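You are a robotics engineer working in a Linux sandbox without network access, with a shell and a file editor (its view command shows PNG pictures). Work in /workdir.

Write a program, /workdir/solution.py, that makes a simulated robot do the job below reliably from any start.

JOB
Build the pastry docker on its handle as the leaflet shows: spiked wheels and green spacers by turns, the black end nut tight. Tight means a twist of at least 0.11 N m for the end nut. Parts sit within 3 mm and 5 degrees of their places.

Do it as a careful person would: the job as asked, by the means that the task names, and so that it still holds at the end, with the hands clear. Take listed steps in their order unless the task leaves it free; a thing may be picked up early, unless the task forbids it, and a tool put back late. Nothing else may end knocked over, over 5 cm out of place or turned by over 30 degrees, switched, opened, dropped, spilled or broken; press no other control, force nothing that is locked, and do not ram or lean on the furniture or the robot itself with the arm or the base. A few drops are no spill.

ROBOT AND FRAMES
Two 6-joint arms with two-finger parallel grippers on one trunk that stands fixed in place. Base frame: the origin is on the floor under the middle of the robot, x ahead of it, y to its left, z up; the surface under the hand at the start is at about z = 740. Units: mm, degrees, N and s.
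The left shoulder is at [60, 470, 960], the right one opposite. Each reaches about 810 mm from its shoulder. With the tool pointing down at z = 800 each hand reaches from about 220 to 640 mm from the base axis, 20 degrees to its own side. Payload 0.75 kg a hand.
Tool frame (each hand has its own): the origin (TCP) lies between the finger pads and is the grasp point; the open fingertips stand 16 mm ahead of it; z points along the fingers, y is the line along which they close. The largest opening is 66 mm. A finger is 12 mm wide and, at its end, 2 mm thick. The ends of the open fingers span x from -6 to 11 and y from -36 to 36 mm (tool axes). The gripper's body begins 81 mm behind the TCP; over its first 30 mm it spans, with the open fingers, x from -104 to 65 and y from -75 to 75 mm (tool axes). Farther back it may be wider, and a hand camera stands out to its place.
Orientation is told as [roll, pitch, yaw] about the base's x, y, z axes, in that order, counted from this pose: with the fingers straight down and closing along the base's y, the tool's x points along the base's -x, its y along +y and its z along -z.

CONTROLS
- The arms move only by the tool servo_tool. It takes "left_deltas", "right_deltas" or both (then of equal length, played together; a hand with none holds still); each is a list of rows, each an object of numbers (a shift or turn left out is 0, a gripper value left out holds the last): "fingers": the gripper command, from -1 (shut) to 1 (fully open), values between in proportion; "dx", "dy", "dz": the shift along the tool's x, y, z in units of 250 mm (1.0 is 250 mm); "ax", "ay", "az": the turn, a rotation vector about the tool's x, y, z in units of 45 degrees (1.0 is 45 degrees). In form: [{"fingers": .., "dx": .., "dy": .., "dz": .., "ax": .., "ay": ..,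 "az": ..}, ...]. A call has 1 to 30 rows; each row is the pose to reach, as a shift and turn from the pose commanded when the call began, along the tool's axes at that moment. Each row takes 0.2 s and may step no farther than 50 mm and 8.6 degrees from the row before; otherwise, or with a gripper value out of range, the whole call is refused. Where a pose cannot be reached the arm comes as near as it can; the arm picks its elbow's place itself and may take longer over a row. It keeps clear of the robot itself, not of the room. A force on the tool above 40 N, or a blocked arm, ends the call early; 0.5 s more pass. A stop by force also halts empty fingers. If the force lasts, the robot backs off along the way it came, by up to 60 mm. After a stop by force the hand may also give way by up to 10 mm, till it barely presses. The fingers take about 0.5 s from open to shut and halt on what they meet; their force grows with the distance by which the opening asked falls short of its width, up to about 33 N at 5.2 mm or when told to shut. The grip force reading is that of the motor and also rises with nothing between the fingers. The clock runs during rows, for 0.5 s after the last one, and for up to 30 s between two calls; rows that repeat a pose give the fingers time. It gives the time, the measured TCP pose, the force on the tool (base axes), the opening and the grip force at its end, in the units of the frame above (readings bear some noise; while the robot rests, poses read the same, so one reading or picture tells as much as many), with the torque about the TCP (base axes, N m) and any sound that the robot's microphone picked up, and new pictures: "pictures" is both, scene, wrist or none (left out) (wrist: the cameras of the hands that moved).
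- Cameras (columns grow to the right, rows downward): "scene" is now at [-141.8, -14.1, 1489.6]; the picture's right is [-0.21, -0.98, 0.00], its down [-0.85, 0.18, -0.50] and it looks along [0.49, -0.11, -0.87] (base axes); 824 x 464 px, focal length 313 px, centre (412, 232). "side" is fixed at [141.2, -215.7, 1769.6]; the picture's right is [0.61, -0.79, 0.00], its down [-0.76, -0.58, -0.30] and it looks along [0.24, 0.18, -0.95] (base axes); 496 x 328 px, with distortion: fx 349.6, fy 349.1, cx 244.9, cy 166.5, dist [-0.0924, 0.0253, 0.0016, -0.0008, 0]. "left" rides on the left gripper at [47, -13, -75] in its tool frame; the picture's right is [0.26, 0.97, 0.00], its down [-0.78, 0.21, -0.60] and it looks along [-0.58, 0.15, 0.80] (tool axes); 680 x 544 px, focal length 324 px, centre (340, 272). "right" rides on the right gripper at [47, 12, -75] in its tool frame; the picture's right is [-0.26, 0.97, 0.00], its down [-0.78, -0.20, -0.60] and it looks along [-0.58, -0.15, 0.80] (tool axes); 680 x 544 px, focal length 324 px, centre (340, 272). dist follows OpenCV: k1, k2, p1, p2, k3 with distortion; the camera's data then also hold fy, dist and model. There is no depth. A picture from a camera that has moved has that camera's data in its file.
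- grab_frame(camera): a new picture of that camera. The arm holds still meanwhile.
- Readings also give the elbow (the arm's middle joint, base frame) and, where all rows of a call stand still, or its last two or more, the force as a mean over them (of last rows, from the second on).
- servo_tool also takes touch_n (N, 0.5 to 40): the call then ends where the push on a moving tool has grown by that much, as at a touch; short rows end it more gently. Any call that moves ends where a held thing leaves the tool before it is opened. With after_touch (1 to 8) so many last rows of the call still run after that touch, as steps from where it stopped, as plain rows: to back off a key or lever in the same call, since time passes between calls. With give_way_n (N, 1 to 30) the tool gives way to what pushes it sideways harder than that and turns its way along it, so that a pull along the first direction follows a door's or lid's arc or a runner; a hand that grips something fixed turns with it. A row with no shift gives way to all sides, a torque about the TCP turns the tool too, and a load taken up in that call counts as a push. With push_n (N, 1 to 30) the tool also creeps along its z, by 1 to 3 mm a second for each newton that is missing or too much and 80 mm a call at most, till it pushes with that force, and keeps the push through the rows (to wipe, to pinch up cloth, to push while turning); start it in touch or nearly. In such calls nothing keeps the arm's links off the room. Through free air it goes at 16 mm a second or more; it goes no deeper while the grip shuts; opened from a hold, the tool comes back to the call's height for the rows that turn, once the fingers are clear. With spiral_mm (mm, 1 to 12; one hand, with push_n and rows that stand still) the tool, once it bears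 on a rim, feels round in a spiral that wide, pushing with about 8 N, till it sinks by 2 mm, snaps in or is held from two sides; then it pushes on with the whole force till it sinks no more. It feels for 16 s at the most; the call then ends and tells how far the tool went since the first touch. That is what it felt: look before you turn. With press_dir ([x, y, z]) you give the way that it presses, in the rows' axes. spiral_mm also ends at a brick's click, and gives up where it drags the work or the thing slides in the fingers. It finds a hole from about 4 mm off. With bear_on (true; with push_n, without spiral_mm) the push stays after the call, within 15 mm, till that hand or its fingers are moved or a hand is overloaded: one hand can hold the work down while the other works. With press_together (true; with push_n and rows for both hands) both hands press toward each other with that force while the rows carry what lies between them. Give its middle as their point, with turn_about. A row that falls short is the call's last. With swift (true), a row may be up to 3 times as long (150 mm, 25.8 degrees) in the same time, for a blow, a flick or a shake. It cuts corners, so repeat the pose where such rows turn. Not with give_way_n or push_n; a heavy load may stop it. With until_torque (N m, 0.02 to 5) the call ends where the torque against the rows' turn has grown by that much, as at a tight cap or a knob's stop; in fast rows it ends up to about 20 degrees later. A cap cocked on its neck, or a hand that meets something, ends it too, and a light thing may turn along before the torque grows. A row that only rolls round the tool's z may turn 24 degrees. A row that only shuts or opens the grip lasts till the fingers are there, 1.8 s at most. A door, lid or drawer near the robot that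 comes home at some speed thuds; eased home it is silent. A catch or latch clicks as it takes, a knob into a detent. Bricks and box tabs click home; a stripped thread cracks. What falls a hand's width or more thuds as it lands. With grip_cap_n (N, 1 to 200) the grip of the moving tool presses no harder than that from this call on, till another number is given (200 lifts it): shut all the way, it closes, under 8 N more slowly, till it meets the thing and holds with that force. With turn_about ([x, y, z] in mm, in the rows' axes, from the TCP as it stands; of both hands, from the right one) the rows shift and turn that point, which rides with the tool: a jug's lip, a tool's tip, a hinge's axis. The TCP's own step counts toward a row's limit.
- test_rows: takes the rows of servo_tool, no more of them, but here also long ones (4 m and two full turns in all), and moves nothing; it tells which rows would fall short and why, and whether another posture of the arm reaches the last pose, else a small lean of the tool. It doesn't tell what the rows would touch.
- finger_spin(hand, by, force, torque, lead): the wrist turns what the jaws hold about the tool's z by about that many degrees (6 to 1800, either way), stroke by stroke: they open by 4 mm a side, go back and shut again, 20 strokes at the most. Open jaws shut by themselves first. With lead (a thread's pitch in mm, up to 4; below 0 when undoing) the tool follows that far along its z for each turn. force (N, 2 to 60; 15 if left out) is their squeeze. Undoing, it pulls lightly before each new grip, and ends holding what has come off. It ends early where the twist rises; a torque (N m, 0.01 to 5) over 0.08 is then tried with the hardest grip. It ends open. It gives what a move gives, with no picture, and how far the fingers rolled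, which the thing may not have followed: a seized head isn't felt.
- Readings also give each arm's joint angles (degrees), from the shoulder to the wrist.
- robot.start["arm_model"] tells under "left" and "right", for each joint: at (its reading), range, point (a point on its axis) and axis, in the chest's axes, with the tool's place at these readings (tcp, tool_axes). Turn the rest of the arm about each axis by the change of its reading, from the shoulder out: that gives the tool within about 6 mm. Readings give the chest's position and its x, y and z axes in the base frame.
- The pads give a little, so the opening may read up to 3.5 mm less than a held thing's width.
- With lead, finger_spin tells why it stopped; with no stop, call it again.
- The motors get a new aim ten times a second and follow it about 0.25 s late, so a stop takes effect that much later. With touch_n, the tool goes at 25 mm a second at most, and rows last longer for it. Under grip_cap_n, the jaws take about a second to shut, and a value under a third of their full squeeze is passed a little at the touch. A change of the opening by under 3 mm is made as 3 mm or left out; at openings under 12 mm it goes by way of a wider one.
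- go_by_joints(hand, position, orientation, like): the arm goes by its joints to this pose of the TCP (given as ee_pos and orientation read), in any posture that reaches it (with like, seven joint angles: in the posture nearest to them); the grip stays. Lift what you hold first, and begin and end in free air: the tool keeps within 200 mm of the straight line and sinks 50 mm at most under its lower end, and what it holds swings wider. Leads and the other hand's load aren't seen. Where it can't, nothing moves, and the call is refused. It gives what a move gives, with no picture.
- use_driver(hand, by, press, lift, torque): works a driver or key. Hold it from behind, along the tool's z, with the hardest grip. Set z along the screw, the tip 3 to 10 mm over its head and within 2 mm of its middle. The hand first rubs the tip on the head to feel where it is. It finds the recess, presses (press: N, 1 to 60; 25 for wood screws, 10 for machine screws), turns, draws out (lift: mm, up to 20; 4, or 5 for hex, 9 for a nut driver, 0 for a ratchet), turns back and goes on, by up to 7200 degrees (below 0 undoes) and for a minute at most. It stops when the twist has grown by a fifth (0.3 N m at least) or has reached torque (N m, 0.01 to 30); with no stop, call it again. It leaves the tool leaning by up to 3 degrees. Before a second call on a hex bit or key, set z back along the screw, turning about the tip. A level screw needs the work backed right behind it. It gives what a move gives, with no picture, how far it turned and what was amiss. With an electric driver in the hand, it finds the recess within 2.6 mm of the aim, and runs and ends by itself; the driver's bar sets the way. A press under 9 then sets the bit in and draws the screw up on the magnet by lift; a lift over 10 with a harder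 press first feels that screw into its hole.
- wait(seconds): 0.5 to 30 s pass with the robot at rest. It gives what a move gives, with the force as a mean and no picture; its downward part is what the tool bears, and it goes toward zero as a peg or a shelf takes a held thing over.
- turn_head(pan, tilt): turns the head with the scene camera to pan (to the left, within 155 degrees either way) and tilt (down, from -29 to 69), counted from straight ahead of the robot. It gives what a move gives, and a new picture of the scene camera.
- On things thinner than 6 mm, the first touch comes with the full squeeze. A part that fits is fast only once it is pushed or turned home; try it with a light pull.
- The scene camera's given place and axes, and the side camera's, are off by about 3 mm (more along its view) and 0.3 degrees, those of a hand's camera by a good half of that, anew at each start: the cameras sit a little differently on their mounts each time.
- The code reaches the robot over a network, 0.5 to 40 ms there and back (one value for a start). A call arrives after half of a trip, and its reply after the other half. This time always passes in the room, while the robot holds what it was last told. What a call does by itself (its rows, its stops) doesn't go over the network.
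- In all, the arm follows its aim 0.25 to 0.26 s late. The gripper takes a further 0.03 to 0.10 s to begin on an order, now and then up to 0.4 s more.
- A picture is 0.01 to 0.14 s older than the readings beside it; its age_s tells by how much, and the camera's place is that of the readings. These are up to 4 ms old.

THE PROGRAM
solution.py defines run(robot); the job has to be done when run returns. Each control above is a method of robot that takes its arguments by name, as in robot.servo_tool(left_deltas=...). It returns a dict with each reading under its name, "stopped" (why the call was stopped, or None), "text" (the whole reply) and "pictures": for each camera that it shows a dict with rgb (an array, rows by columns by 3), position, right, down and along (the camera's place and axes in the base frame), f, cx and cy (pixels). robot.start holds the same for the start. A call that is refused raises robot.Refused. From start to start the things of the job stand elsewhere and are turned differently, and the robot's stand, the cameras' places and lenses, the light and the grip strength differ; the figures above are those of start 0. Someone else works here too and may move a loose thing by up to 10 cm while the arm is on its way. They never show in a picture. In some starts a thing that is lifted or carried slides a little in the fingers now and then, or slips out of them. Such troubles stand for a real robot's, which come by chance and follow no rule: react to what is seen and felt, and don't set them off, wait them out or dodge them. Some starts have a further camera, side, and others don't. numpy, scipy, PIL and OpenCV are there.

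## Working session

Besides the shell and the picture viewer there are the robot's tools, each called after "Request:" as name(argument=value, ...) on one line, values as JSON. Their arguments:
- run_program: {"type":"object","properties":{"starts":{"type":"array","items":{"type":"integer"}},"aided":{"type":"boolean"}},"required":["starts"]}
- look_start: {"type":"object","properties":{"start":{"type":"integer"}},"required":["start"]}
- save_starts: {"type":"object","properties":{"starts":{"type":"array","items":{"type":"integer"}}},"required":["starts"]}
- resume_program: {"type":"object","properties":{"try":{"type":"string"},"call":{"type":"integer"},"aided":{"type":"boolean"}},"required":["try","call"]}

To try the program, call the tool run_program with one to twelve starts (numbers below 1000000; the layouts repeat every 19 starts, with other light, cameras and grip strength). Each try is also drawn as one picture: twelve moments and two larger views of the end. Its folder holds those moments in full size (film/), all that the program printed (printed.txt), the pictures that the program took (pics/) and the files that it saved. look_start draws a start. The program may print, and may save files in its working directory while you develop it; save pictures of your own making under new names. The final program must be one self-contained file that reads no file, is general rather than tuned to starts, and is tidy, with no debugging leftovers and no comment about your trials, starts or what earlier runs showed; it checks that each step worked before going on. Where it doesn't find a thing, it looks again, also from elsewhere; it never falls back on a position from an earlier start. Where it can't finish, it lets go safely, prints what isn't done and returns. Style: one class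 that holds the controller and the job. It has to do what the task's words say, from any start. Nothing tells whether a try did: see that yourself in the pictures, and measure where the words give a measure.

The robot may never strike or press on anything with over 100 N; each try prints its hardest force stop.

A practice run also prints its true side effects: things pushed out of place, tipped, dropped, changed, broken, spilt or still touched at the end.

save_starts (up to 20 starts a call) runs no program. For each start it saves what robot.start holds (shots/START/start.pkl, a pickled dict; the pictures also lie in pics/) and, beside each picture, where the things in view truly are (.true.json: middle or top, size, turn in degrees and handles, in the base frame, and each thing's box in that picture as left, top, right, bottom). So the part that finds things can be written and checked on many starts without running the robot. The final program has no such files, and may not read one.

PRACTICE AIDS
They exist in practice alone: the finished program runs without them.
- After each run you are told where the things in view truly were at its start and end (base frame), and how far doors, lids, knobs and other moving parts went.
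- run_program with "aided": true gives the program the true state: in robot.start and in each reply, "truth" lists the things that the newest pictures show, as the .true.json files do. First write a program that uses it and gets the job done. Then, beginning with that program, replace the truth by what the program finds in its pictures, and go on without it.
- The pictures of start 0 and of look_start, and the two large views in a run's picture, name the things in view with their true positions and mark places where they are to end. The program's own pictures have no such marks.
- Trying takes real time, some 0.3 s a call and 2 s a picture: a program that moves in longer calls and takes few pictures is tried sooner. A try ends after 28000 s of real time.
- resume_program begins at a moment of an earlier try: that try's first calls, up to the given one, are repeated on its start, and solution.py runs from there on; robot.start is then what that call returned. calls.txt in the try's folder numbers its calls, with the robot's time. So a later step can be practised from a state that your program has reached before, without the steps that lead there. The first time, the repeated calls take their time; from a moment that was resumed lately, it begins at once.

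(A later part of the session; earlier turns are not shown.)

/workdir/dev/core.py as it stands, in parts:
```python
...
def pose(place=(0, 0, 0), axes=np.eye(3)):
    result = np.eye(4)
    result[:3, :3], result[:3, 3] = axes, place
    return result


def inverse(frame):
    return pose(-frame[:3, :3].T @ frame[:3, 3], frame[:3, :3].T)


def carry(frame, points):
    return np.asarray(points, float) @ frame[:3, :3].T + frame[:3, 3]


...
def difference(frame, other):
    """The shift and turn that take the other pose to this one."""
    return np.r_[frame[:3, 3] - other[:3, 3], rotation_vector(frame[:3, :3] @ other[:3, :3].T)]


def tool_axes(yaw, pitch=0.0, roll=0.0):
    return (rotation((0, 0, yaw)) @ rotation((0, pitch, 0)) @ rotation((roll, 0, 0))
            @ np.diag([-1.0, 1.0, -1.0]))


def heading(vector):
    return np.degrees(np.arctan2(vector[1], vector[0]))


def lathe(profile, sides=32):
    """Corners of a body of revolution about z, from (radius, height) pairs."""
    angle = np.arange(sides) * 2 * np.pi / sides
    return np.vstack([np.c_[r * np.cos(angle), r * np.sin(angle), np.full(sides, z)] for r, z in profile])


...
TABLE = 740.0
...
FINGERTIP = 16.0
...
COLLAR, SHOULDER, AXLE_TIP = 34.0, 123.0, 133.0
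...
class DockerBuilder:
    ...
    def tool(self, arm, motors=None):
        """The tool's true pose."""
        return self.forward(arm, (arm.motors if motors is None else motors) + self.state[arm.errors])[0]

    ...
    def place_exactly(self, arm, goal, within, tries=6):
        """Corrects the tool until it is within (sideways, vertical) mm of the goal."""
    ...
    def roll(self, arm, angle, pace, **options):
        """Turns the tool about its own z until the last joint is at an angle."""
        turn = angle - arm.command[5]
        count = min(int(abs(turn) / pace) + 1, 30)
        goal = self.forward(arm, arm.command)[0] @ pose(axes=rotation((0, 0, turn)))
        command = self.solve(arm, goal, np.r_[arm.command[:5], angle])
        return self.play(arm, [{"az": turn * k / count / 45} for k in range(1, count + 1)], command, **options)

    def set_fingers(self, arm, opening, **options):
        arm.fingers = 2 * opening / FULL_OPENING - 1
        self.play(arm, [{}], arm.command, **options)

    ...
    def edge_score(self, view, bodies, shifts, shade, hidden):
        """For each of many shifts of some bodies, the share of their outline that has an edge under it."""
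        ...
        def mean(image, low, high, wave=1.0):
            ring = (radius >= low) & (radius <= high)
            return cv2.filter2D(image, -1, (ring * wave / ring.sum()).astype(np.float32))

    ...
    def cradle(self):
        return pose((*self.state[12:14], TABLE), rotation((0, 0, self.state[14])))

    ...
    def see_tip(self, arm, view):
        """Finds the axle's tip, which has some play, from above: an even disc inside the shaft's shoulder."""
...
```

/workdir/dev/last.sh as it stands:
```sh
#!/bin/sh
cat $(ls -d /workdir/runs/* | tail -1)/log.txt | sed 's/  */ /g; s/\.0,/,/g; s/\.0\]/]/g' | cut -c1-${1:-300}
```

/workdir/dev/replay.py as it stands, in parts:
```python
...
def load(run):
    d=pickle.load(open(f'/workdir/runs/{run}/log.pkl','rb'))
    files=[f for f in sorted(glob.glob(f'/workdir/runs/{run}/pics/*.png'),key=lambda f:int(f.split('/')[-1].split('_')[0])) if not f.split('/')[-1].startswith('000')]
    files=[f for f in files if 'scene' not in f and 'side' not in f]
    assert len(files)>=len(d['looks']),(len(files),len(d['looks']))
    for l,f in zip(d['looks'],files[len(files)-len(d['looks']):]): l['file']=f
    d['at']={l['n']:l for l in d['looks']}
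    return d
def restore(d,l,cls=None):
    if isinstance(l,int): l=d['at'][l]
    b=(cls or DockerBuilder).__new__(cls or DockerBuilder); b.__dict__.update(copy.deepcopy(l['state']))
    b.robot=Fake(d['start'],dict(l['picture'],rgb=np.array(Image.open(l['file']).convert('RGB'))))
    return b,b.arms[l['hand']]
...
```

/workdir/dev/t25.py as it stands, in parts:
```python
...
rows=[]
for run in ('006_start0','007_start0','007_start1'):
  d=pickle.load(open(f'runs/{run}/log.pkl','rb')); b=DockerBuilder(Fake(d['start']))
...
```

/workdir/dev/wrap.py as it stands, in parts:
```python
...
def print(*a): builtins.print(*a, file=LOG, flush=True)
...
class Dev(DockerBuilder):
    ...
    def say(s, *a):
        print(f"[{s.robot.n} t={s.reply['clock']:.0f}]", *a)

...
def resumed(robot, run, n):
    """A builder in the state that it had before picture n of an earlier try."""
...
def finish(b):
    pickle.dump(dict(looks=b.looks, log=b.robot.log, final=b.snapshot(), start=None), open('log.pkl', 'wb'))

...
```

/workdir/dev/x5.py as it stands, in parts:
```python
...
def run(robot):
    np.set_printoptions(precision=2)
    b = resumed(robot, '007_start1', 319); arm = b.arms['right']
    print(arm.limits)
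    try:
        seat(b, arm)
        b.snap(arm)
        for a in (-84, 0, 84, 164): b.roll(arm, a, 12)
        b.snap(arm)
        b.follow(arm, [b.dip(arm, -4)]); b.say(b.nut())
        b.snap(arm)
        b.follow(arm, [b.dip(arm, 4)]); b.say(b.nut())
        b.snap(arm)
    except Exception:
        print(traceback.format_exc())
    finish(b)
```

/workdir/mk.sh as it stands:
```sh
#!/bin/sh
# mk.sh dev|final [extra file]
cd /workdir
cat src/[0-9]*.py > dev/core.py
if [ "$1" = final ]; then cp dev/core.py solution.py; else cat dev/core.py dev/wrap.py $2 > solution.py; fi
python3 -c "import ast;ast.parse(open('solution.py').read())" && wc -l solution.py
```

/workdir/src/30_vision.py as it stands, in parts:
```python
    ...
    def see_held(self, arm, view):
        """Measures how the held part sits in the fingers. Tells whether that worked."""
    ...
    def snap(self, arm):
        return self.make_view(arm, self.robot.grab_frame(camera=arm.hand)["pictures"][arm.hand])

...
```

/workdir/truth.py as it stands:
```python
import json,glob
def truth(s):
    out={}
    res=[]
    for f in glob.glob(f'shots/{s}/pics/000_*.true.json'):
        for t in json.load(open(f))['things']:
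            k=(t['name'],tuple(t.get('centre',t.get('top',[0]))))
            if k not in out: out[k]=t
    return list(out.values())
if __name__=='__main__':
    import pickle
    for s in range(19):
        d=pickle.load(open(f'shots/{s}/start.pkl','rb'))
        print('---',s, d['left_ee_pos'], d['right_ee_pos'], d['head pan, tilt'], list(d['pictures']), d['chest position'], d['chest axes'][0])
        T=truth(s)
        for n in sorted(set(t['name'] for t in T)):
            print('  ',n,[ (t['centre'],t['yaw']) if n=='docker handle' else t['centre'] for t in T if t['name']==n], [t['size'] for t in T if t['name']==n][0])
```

View /tmp/o.png

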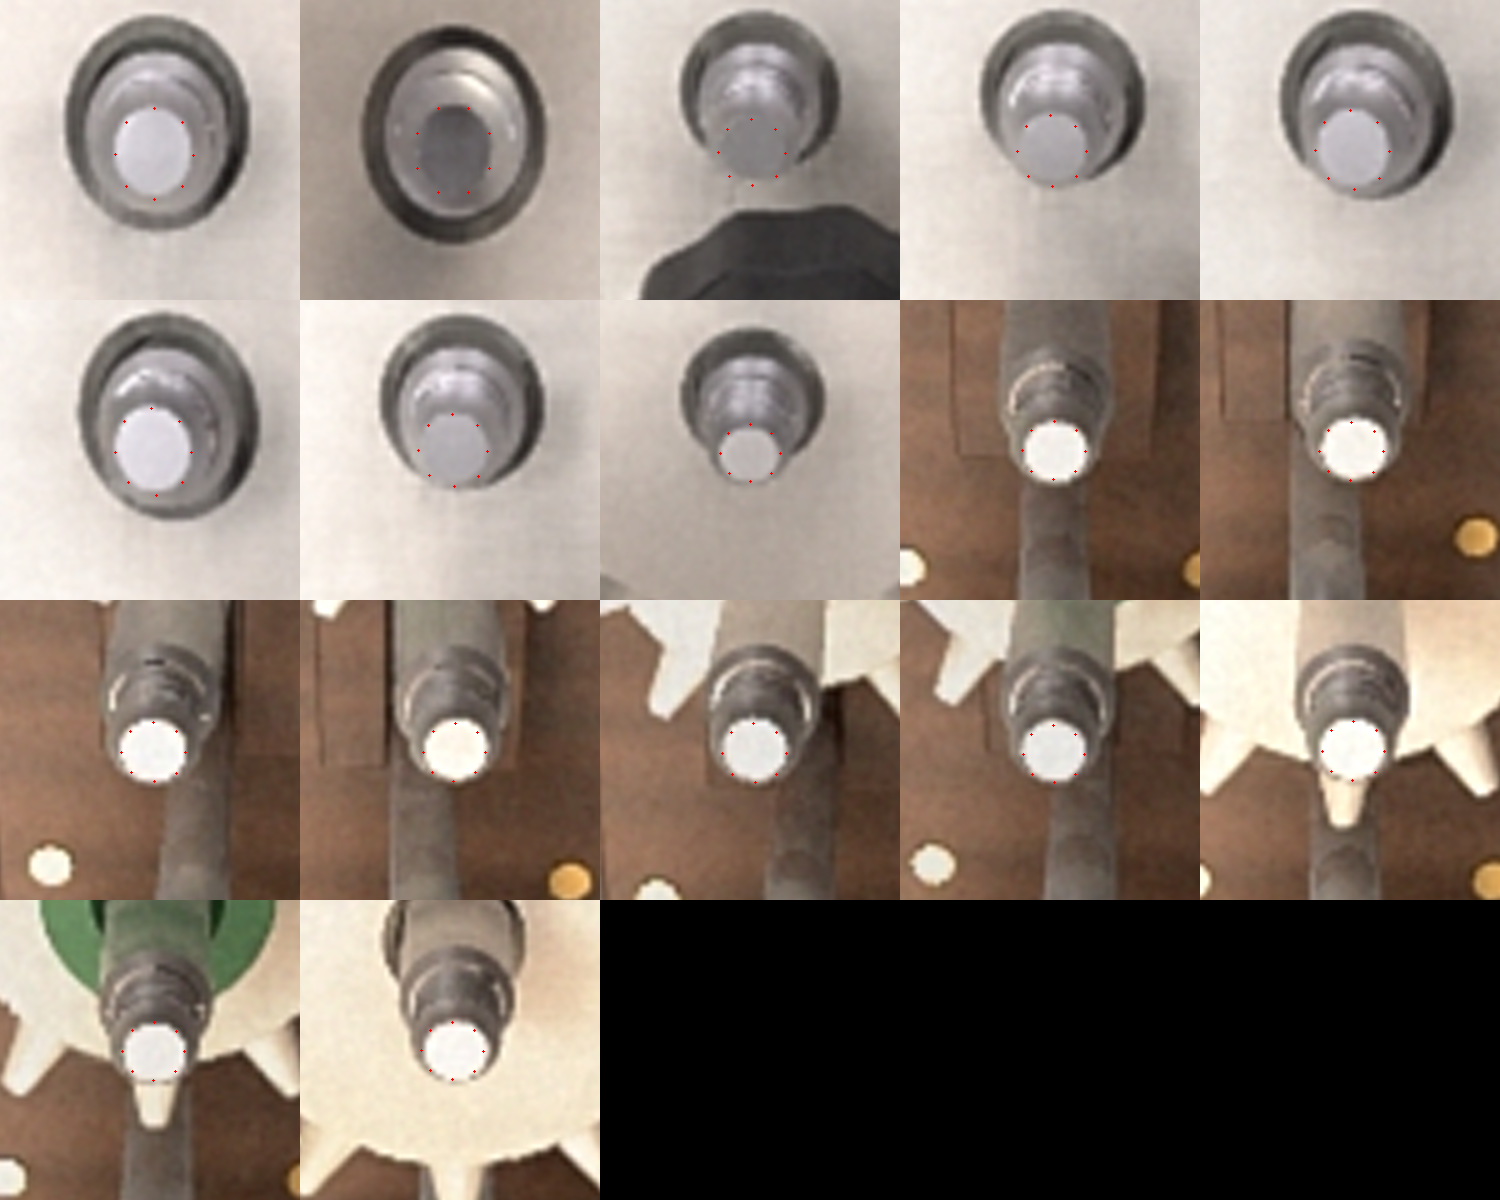

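```bash
cd /workdir && cat > dev/x6.py <<'E'

def regrip(b, arm, angle):
    nut = b.tool(arm) @ arm.held.grip
    b.set_fingers(arm, 36)
    b.roll(arm, angle, 23)
    arm.held.grip = inverse(b.tool(arm)) @ nut
    b.see_held(arm, b.snap(arm))
    nut = b.tool(arm) @ arm.held.grip
    axes = tool_axes(heading(-b.tool(arm)[:3, 0]))
    goal = pose(np.r_[nut[:2, 3], TABLE + SHOULDER + 3.5] - axes @ (0.5, 0, FINGERTIP), axes)
    b.say('nut height', nut[2, 3] - TABLE - SHOULDER, 'off', difference(goal, b.tool(arm))[:3])
    b.place_exactly(arm, goal, (0.9, 1.2))
    arm.held.grip = inverse(b.tool(arm)) @ nut
    b.set_fingers(arm, 0)


def run(robot):
    np.set_printoptions(precision=2)
    b = resumed(robot, '013_start1', 335); arm = b.arms['right']
    try:
        for k in range(12):
            regrip(b, arm, -162)
            if b.roll(arm, 162, 11, until_torque=0.1): break
        regrip(b, arm, -60)
        for k in range(40):
            b.roll(arm, arm.command[5] + 1.5, 2)
            if abs(b.reply['right_wrist_torque'][2]) > 0.9: break
        b.snap(arm)
    except Exception:
        print(traceback.format_exc())
    finish(b)
E
./mk.sh dev dev/x6.py
```

```text
1186 solution.py
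```

Request:
resume_program(try="013_start1", call=334, aided=true)

```text
start 1: the program ran to its end; ended at 542 s after 91 calls; force stops 0; side effects: docker nut is still touched; picture: runs/014_start1/film.png
truly, at the start (base frame, mm): spiked wheel middle [250.0, -32.0, 745.0], turned -128.0 degrees; green spacer middle [291.0, -214.0, 745.0], turned 69.0 degrees; spiked wheel middle [336.0, 144.0, 745.0], turned -43.0 degrees; green spacer middle [339.0, -227.0, 745.0], turned -13.0 degrees; spiked wheel middle [428.0, 5.0, 745.0], turned -111.0 degrees; green spacer middle [510.0, -212.0, 745.0], turned 87.0 degrees; spiked wheel middle [451.0, 119.0, 745.0], turned -16.0 degrees; green spacer middle [238.0, -252.0, 745.0], turned 126.0 degrees; spiked wheel middle [531.0, 45.0, 745.0], turned -87.0 degrees; end nut middle [433.0, -223.0, 748.0], turned -71.0 degrees; docker handle middle [444.0, -118.0, 812.0], turned -95.0 degrees; large thumb nut middle [358.0, 331.0, 748.0], turned -95.0 degrees; docker leaflet middle [715.0, -142.0, 873.0], turned -98.0 degrees; screw spindle middle [480.0, 351.0, 774.0], turned -95.0 degrees; large thumb nut middle [363.0, 391.0, 748.0], turned -95.0 degrees
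truly, at the end (base frame, mm): spiked wheel middle [361.0, -110.0, 779.0], turned -122.0 degrees; spiked wheel middle [361.0, -108.0, 838.0], turned -32.0 degrees; spiked wheel middle [361.0, -109.0, 799.0], turned -89.0 degrees; spiked wheel middle [361.0, -108.0, 818.0], turned 10.0 degrees; spiked wheel middle [361.0, -107.0, 858.0], turned -63.0 degrees; end nut middle [361.0, -106.0, 874.0], turned 135.0 degrees; docker handle middle [444.0, -117.0, 812.0], turned -96.0 degrees; large thumb nut middle [358.0, 331.0, 748.0], turned -95.0 degrees; large thumb nut middle [363.0, 391.0, 748.0], turned -95.0 degrees; screw spindle middle [480.0, 351.0, 774.0], turned -95.0 degrees; press bridge middle [319.0, 525.0, 749.0], turned -95.0 degrees; spindle block middle [480.0, 351.0, 757.0], turned -95.0 degrees; press stand middle [455.0, 533.0, 820.0], turned -95.0 degrees; docker leaflet middle [715.0, -142.0, 873.0], turned -98.0 degrees; brass sieve cup middle [368.0, 691.0, 751.0], turned -95.0 degrees; wooden tin lid middle [344.0, -532.0, 760.0], turned -95.0 degrees
```

```bash
cd /workdir && dev/last.sh 250 | grep -v 'move right\|fingers right 36'; head -5 runs/013_start1/calls.txt | cut -c1-200; tail -3 runs/013_start1/calls.txt | cut -c1-200
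```

```text
[336 t=413] roll -162 23 j6 -161.4 tool [ 361.1 -115.6 886.59] Fz 1.4 Tz 0.04 open 36.4 0.0 [([359, -112, 879], 172, 0), ([443, -118, 812], -95, 0)]
[337 t=413] held True [ 0.43 -1.46 16.53] change [ 0.52 0.33 0.16 -0.07 0.33 1.34] opening 36.4
[337 t=413] nut height 7.058050732523043 off [-0.99 1.02 -4.09]
[341 t=416] fingers right 0 -> 23.6 30.0 F [1.9 2.7 0.3] 
[342 t=429] roll 162 11 {'until_torque': 0.1} j6 161.5 tool [ 361.51 -114.92 883.57] Fz 0.4 Tz 0.03 open 23.4 30.4 [([361, -112, 880], -152, 0), ([444, -118, 814], -95, 0)]
[344 t=433] roll -162 23 j6 -161.2 tool [ 362.24 -114.83 885.09] Fz -1.5 Tz 0.03 open 36.4 0.1 [([361, -112, 878], -152, 0), ([445, -118, 812], -95, 0)]
[345 t=433] held True [ 0.98 -0.6 15.78] change [ 0.34 0.1 2.44 1. -0.59 -0.31] opening 36.4
[345 t=433] nut height 6.308205076769241 off [ 0.1 0.72 -2.59]
[347 t=435] fingers right 0 -> 23.8 30.0 F [0.9 1.6 3.6] 
[348 t=443] roll 162 11 {'until_torque': 0.1} j6 161.7 tool [ 361.97 -114.04 880.63] Fz 2.1 Tz 0.01 open 23.8 30.0 [([361, -111, 877], -115, 0), ([444, -118, 812], -95, 0)]
[350 t=448] roll -162 23 j6 -161.3 tool [ 362.38 -114.62 879.47] Fz 1.6 Tz 0.01 open 35.8 0.0 [([361, -111, 877], -115, 0), ([444, -118, 812], -95, 0)]
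[351 t=448] held True [ 0.42 -1.07 11.21] change [-0.17 0.21 0.12 0.9 -0.62 1.15] opening 35.8
[351 t=448] nut height 5.252486199629516 off [-0.67 0.82 3.03]
[358 t=453] fingers right 0 -> 23.8 30.5 F [3.1 5.5 0.6] 
[359 t=461] roll 162 11 {'until_torque': 0.1} j6 161.6 tool [ 360.5 -113.79 882.37] Fz -3.1 Tz 0.01 open 23.8 29.8 [([359, -111, 877], -78, 0), ([443, -118, 812], -95, 0)]
[361 t=465] roll -162 23 j6 -161.4 tool [ 361.02 -114.48 883.2 ] Fz -3.4 Tz -0.03 open 35.8 0.0 [([359, -112, 876], -78, 0), ([443, -118, 812], -95, 0)]
[362 t=465] held True [ 0.13 -0.5 15.56] change [-0.15 -0.2 0.33 1.31 -0.28 -0.57] opening 35.8
[362 t=465] nut height 4.643311047630164 off [-0.5 0.22 -0.7 ]
[363 t=466] fingers right 0 -> 23.6 30.5 F [1. 1.2 0.2] 
[364 t=475] roll 162 11 {'until_torque': 0.1} j6 161.6 tool [ 360.8 -114.4 883.17] Fz 1.0 Tz 0.02 open 23.6 30.0 [([359, -112, 876], -42, 0), ([443, -118, 812], -95, 0)]
[366 t=480] roll -162 23 j6 -161.0 tool [ 361.42 -114.98 883.2 ] Fz -3.9 Tz -0.02 open 35.6 0.0 [([359, -112, 875], -42, 0), ([443, -118, 812], -95, 0)]
[367 t=480] held True [-0.18 -1.13 16.76] change [ 0.23 0.21 1.18 -0.25 0.54 0.02] opening 35.6
[367 t=480] nut height 3.438011008383455 off [-1.09 0.6 -0.7 ]
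[369 t=482] fingers right 0 -> 23.2 29.7 F [-4.8 -6. -0.2] 
[370 t=492] roll 162 11 {'until_torque': 0.1} j6 161.8 tool [ 360.23 -113.21 880.98] Fz 0.9 Tz 0.01 open 23.2 29.7 [([359, -110, 875], -4, 1), ([442, -118, 812], -95, 0)]
[372 t=497] roll -162 23 j6 -161.6 tool [ 360.32 -113.52 880.88] Fz 0.4 Tz 0.02 open 36.2 0.0 [([359, -110, 874], -5, 0), ([442, -118, 812], -95, 0)]
[373 t=497] held True [ 0.51 -0.5 15.4 ] change [-0.27 0.32 0.55 -1.27 0.09 0.32] opening 36.2
[373 t=497] nut height 2.4679653199773384 off [-0.3 0.36 1.62]
[378 t=501] fingers right 0 -> 23.6 30.0 F [ 4.1 4. -0.2] 
 [379] servo_tool {'until_torque': 0.1} stopped: stopped in row 20 (right hand): the torque grew by the amount asked; the commanded pose is now the measured one | right joints allow a turn about the tool's z of: [130, -220] / stopped in row 20 (right
[379 t=508] roll 162 11 {'until_torque': 0.1} j6 46.4 tool [ 359.57 -112.3 884.09] Fz 0.0 Tz -0.2 open 23.6 30.7 stopped in row 20 (right hand): the torque grew by the amount asked; t [([360, -109, 875], 145, 1), ([443, -118, 812], -95, 1)]
[381 t=510] roll -60 23 j6 -60.4 tool [ 360.46 -112.08 884.3 ] Fz 0.0 Tz -0.05 open 35.6 0.2 [([359, -110, 874], 145, 1), ([443, -118, 812], -95, 1)]
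[382 t=510] held True [ 1.03 -0.12 18.78] change [ 0.81 -0.98 1.15 -0.11 0.24 -1.26] opening 35.6
[382 t=510] nut height 2.5298780164255277 off [ 0.39 -0.47 -1.8 ]
[384 t=512] fingers right 0 -> 23.8 30.0 F [-5.7 -6.3 1.6] 
[385 t=513] roll -59.3 2 j6 -61.4 tool [ 361.71 -112.41 881.36] Fz 0.3 Tz 0.22 open 23.8 30.0 [([360, -109, 874], 144, 1), ([444, -118, 812], -95, 1)]
[386 t=513] roll -57.8 2 j6 -60.0 tool [ 361.7 -112.31 881.36] Fz 1.7 Tz 0.23 open 23.8 30.3 [([360, -109, 874], 143, 1), ([444, -118, 812], -95, 1)]
[387 t=514] roll -56.3 2 j6 -58.6 tool [ 361.7 -112.31 881.36] Fz 0.4 Tz 0.27 open 23.8 30.2 [([360, -109, 874], 141, 1), ([444, -118, 812], -95, 1)]
[388 t=515] roll -54.8 2 j6 -57.2 tool [ 361.7 -112.31 881.35] Fz 0.9 Tz 0.24 open 23.8 30.1 [([360, -109, 874], 140, 1), ([444, -118, 812], -95, 1)]
[389 t=516] roll -53.3 2 j6 -55.7 tool [ 361.71 -112.31 881.36] Fz 1.1 Tz 0.26 open 23.8 30.0 [([360, -109, 874], 138, 1), ([444, -118, 812], -95, 1)]
[390 t=516] roll -51.8 2 j6 -54.0 tool [ 361.7 -112.31 881.36] Fz 0.4 Tz 0.22 open 23.8 30.4 [([360, -109, 874], 137, 1), ([444, -118, 812], -95, 1)]
[391 t=517] roll -50.3 2 j6 -52.6 tool [ 361.7 -112.31 881.36] Fz 1.6 Tz 0.25 open 23.8 30.1 [([360, -109, 874], 135, 1), ([444, -118, 812], -95, 1)]
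[392 t=518] roll -48.8 2 j6 -51.2 tool [ 361.41 -112.51 881.26] Fz 1.1 Tz 0.26 open 23.8 29.9 [([360, -109, 874], 135, 1), ([444, -118, 812], -95, 1)]
[393 t=519] roll -47.3 2 j6 -49.5 tool [ 361.4 -112.5 881.27] Fz 0.9 Tz 0.24 open 23.8 29.7 [([360, -109, 874], 135, 1), ([444, -118, 812], -95, 1)]
[394 t=519] roll -45.8 2 j6 -48.1 tool [ 361.4 -112.31 881.26] Fz 1.4 Tz 0.22 open 23.8 30.1 [([360, -109, 874], 135, 1), ([444, -118, 812], -95, 1)]
[395 t=520] roll -44.3 2 j6 -46.3 tool [ 361.51 -112.31 881.26] Fz 2.0 Tz 0.14 open 23.6 30.4 [([360, -108, 874], 135, 1), ([444, -118, 812], -95, 1)]
[396 t=521] roll -42.8 2 j6 -44.9 tool [ 361.5 -112.3 881.26] Fz 1.5 Tz 0.18 open 23.6 29.1 [([360, -108, 874], 135, 1), ([444, -118, 812], -96, 1)]
[397 t=522] roll -41.3 2 j6 -43.3 tool [ 361.51 -112.41 881.27] Fz 2.0 Tz 0.2 open 23.4 30.0 [([360, -108, 874], 135, 1), ([444, -118, 812], -96, 1)]
[398 t=522] roll -39.8 2 j6 -41.9 tool [ 361.4 -112.31 881.26] Fz 2.1 Tz 0.21 open 23.6 29.9 [([360, -108, 874], 135, 1), ([444, -118, 812], -96, 1)]
[399 t=523] roll -38.3 2 j6 -40.6 tool [ 361.4 -112.31 881.26] Fz 2.4 Tz 0.26 open 23.4 29.3 [([360, -108, 874], 135, 1), ([444, -118, 812], -96, 1)]
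[400 t=524] roll -36.8 2 j6 -39.3 tool [ 361.41 -112.31 881.26] Fz 0.9 Tz 0.31 open 23.4 30.2 [([360, -108, 874], 135, 1), ([444, -118, 812], -96, 1)]
[401 t=525] roll -35.3 2 j6 -37.5 tool [ 361.4 -112.3 881.26] Fz 1.3 Tz 0.31 open 23.4 30.7 [([360, -108, 874], 135, 1), ([444, -118, 812], -96, 1)]
[402 t=525] roll -33.8 2 j6 -36.6 tool [ 361.41 -112.31 881.26] Fz 2.0 Tz 0.37 open 23.4 30.2 [([360, -108, 874], 135, 1), ([444, -118, 812], -96, 1)]
[403 t=526] roll -32.3 2 j6 -35.1 tool [ 361.4 -112.31 881.26] Fz 1.8 Tz 0.38 open 23.4 30.1 [([360, -108, 874], 135, 1), ([444, -118, 812], -96, 1)]
[404 t=527] roll -30.8 2 j6 -33.7 tool [ 361.41 -112.31 881.26] Fz 1.2 Tz 0.39 open 23.6 29.5 [([360, -108, 874], 135, 2), ([444, -118, 812], -96, 2)]
[405 t=528] roll -29.3 2 j6 -32.3 tool [ 361.4 -112.31 881.26] Fz 1.2 Tz 0.39 open 23.6 29.9 [([360, -108, 874], 135, 2), ([444, -118, 812], -96, 2)]
[406 t=528] roll -27.8 2 j6 -30.5 tool [ 361.41 -112.41 881.26] Fz 1.1 Tz 0.38 open 23.6 30.5 [([360, -107, 874], 135, 2), ([444, -118, 812], -96, 2)]
[407 t=529] roll -26.3 2 j6 -29.2 tool [ 361.31 -112.62 881.26] Fz 1.5 Tz 0.31 open 23.6 29.1 [([360, -107, 874], 135, 2), ([444, -118, 812], -96, 2)]
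[408 t=530] roll -24.8 2 j6 -27.5 tool [ 361.31 -112.81 881.17] Fz 10.9 Tz 0.4 open 23.6 30.0 [([360, -107, 874], 135, 2), ([444, -118, 812], -96, 2)]
[409 t=531] roll -23.3 2 j6 -25.9 tool [ 361.12 -113.02 881.07] Fz 3.6 Tz 0.33 open 23.6 30.4 [([360, -107, 874], 135, 2), ([444, -118, 812], -96, 2)]
[410 t=532] roll -21.8 2 j6 -24.3 tool [ 361. -113.02 880.95] Fz 7.6 Tz 0.33 open 23.6 29.7 [([360, -107, 874], 135, 2), ([444, -118, 812], -96, 2)]
[411 t=532] roll -20.3 2 j6 -22.2 tool [ 360.81 -113.22 880.96] Fz 10.2 Tz 0.26 open 23.4 29.8 [([360, -107, 874], 135, 2), ([444, -117, 812], -96, 2)]
[412 t=533] roll -18.8 2 j6 -20.8 tool [ 360.72 -113.21 880.87] Fz 11.4 Tz 0.25 open 23.4 29.9 [([360, -107, 874], 135, 2), ([444, -117, 812], -96, 2)]
[413 t=534] roll -17.3 2 j6 -19.5 tool [ 360.53 -113.21 880.78] Fz 9.6 Tz 0.25 open 23.2 30.1 [([360, -107, 874], 135, 2), ([444, -117, 812], -96, 2)]
[414 t=535] roll -15.8 2 j6 -18.0 tool [ 360.32 -113.32 880.67] Fz 5.3 Tz 0.3 open 23.2 30.1 [([360, -107, 874], 135, 2), ([444, -117, 812], -96, 2)]
[415 t=535] roll -14.3 2 j6 -16.8 tool [ 360.13 -113.32 880.78] Fz 6.9 Tz 0.31 open 23.0 29.9 [([360, -107, 874], 135, 2), ([444, -117, 812], -96, 2)]
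[416 t=536] roll -12.8 2 j6 -15.2 tool [ 360.04 -113.42 880.69] Fz 9.0 Tz 0.39 open 23.0 30.0 [([361, -107, 874], 135, 2), ([444, -117, 812], -96, 2)]
[417 t=537] roll -11.3 2 j6 -13.9 tool [ 359.84 -113.73 880.69] Fz 7.0 Tz 0.33 open 22.8 29.9 [([361, -107, 874], 135, 2), ([444, -117, 812], -96, 2)]
[418 t=538] roll -9.8 2 j6 -12.4 tool [ 359.65 -113.83 880.59] Fz 6.0 Tz 0.36 open 22.8 30.0 [([361, -107, 874], 135, 2), ([444, -117, 812], -96, 2)]
[419 t=538] roll -8.3 2 j6 -11.1 tool [ 359.47 -114.04 880.6 ] Fz 5.6 Tz 0.36 open 22.8 29.9 [([361, -107, 874], 135, 2), ([444, -117, 812], -96, 2)]
[420 t=539] roll -6.8 2 j6 -9.5 tool [ 359.26 -114.25 880.59] Fz 6.0 Tz 0.35 open 23.0 29.9 [([361, -107, 874], 135, 2), ([444, -117, 812], -96, 2)]
[421 t=540] roll -5.3 2 j6 -8.2 tool [ 359.17 -114.15 880.6 ] Fz 9.0 Tz 0.36 open 22.6 30.3 [([361, -107, 874], 135, 2), ([444, -117, 812], -96, 2)]
[422 t=540] roll -3.8 2 j6 -6.2 tool [ 358.96 -114.56 880.58] Fz 11.9 Tz 0.35 open 22.4 29.6 [([361, -106, 874], 135, 2), ([444, -117, 812], -96, 2)]
[423 t=541] roll -2.3 2 j6 -4.7 tool [ 358.67 -114.76 880.59] Fz 8.2 Tz 0.35 open 22.4 30.3 [([361, -107, 874], 135, 2), ([444, -117, 812], -96, 2)]
[424 t=542] roll -0.8 2 j6 -2.8 tool [ 358.17 -114.78 880.78] Fz 8.9 Tz 0.17 open 22.0 29.8 [([361, -106, 874], 135, 2), ([444, -117, 812], -96, 2)]
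1 0.8 s servo_tool
2 3.5 s servo_tool
3 5.2 s servo_tool
4 5.2 s grab_frame
5 8.2 s servo_tool
337 409.4 s grab_frame
338 410.2 s servo_tool
339 410.2 s grab_frame
```

```bash
cd /workdir && cat dev/t12.py; python3 dev/t12.py | cut -c1-220; python3 - <<'E'
import pickle,glob
for f in sorted(glob.glob('shots/*/start.pkl'),key=lambda f:int(f.split('/')[1])):
    s=pickle.load(open(f,'rb')); print(f.split('/')[1],[round(s['pictures'][h]['f']) for h in('left','right')],list(s['pictures']['right'].keys())[6:] if f.split('/')[1]=='0' else '',end='; ')
E
cat > dev/t27.py <<'E'
from replay import *
import core
L=[('012_start1',[320]),('013_start1',[321]),('011_start1',[323,325,327,329,331]),('007_start1',[304]),('007_start0',[22,48,73,144,180,198,241,262,280])]
D={r:load(r) for r,_ in L}
for sh,rad in((123,3.95),(124.5,3.95),(126,3.95),(127.5,3.95),(126,3.8),(126,4.1)):
    t=[]
    for r,ns in L:
        for n in ns:
            b,arm=restore(D[r],n); v=b.snap(arm); b.see_tip(arm,v)
            t.append(b.edge_score(v,[carry(b.cradle(),lathe([(rad,sh)]))],b.tip[None],'any',np.zeros(v.rgb.shape[:2],bool))[0])
    print(sh,rad,np.array(t),np.mean(t))
E
python3 dev/t27.py
```

```text
import sys; sys.path.insert(0,'.')
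from truth import truth
import pickle, numpy as np
np.set_printoptions(suppress=True,linewidth=220,precision=0)
for s in range(19):
    T=truth(s); d=pickle.load(open(f'shots/{s}/start.pkl','rb'))
    H=[t for t in T if t['name']=='docker handle'][0]; a=np.radians(H['yaw']+90); O=np.array(H['centre'][:2])-83.6*np.array([np.cos(a),np.sin(a)])
    f=lambda n:' '.join(f"({t['centre'][0]:.0f},{t['centre'][1]:.0f})" for t in T if t['name']==n)
    print(s,'axle',O,'| W',f('spiked wheel'),'| S',f('green spacer'),'| N',f('end nut'))
0 axle [ 397. -146.] | W (303,-153) (344,59) (469,-26) (441,111) (534,80) | S (451,-367) (265,-282) (462,-304) (381,-330) | N (529,-215)
1 axle [ 361. -111.] | W (250,-32) (336,144) (428,5) (451,119) (531,45) | S (291,-214) (339,-227) (510,-212) (238,-252) | N (433,-223)
2 axle [ 369. -149.] | W (296,-36) (312,86) (397,-31) (453,63) (504,-44) | S (298,-167) (396,-351) (352,-248) (398,-252) | N (500,-334)
3 axle [334. -92.] | W (270,73) (422,190) (409,11) (425,97) (496,-31) | S (331,-183) (394,-234) (288,-154) (258,-189) | N (484,-207)
4 axle [ 364. -143.] | W (260,-52) (254,50) (376,-19) (429,156) (531,-21) | S (286,-164) (307,-214) (526,-216) (331,-322) | N (434,-236)
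5 axle [ 292. -162.] | W (229,-117) (246,-36) (343,-65) (411,97) (451,-16) | S (377,-257) (253,-282) (403,-370) (282,-336) | N (439,-326)
6 axle [ 420. -116.] | W (329,-115) (370,48) (459,1) (532,99) (548,-19) | S (302,-181) (523,-337) (411,-190) (368,-206) | N (596,-317)
7 axle [ 412. -149.] | W (339,-58) (308,54) (433,-50) (394,124) (544,25) | S (488,-271) (469,-223) (311,-242) (501,-330) | N (556,-204)
8 axle [ 356. -127.] | W (273,-23) (321,116) (403,-28) (445,96) (521,14) | S (284,-213) (218,-242) (411,-214) (508,-284) | N (490,-228)
9 axle [ 333. -187.] | W (229,-44) (428,113) (329,-94) (443,23) (466,-73) | S (251,-297) (204,-384) (324,-266) (454,-248) | N (405,-413)
10 axle [ 371. -131.] | W (272,-117) (314,108) (417,-52) (438,97) (539,13) | S (429,-253) (374,-278) (355,-219) (530,-330) | N (535,-227)
11 axle [ 358. -235.] | W (286,-159) (227,3) (371,-75) (426,63) (473,-82) | S (461,-404) (443,-308) (368,-303) (533,-394) | N (504,-283)
12 axle [275. -80.] | W (222,10) (228,158) (329,18) (443,202) (440,47) | S (207,-103) (295,-184) (311,-247) (391,-208) | N (450,-193)
13 axle [357. -91.] | W (258,-36) (241,76) (343,19) (493,187) (518,51) | S (327,-222) (325,-272) (334,-168) (585,-242) | N (511,-154)
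14 axle [ 389. -182.] | W (282,-85) (368,7) (422,-81) (396,110) (455,28) | S (327,-242) (383,-289) (472,-259) (396,-411) | N (519,-271)
15 axle [ 361. -127.] | W (283,-83) (290,58) (405,-11) (489,168) (496,1) | S (371,-270) (346,-227) (474,-64) (250,-210) | N (473,-250)
16 axle [ 379. -129.] | W (268,-102) (319,71) (400,-19) (550,107) (520,8) | S (379,-249) (301,-260) (496,-350) (290,-349) | N (485,-227)
17 axle [ 364. -146.] | W (429,5) (289,14) (398,-77) (373,107) (514,-49) | S (264,-258) (453,-381) (466,-313) (299,-370) | N (480,-246)
18 axle [392. -95.] | W (283,-48) (331,96) (423,70) (476,215) (576,24) | S (328,-119) (512,-324) (464,-186) (424,-230) | N (526,-212)
0 [324, 324] ['cy', 'age_s', 'rgb']; 1 [324, 324] ; 2 [324, 324] ; 3 [324, 324] ; 4 [324, 324] ; 5 [324, 324] ; 6 [324, 324] ; 7 [324, 324] ; 8 [324, 324] ; 9 [324, 324] ; 10 [324, 324] ; 11 [324, 324] ; 12 [324, 324] ; 13 [324, 324] ; 14 [324, 324] ; 15 [324, 324] ; 16 [324, 324] ; 17 [324, 324] ; 18 [324, 324] ; 123 3.95 [0.88 0.92 0.61 0.64 0.73 0.8  0.68 0.44 0.36 0.4  0.35 0.47 0.63 0.5  0.55 0.42 0.47] 0.57997024
124.5 3.95 [0.9  0.93 0.69 0.7  0.84 0.83 0.79 0.63 0.44 0.47 0.5  0.57 0.65 0.54 0.74 0.57 0.64] 0.6734991
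126 3.95 [0.86 0.89 0.51 0.54 0.72 0.81 0.7  0.7  0.43 0.5  0.37 0.53 0.6  0.6  0.62 0.59 0.56] 0.6198666
127.5 3.95 [0.78 0.8  0.64 0.62 0.62 0.68 0.65 0.59 0.65 0.58 0.62 0.7  0.69 0.66 0.77 0.66 0.61] 0.6644208
126 3.8 [0.82 0.72 0.48 0.44 0.61 0.69 0.56 0.66 0.41 0.56 0.48 0.59 0.63 0.65 0.68 0.51 0.6 ] 0.59451365
126 4.1 [0.79 0.88 0.67 0.69 0.74 0.71 0.75 0.71 0.49 0.4  0.42 0.52 0.58 0.51 0.7  0.64 0.64] 0.638046
```

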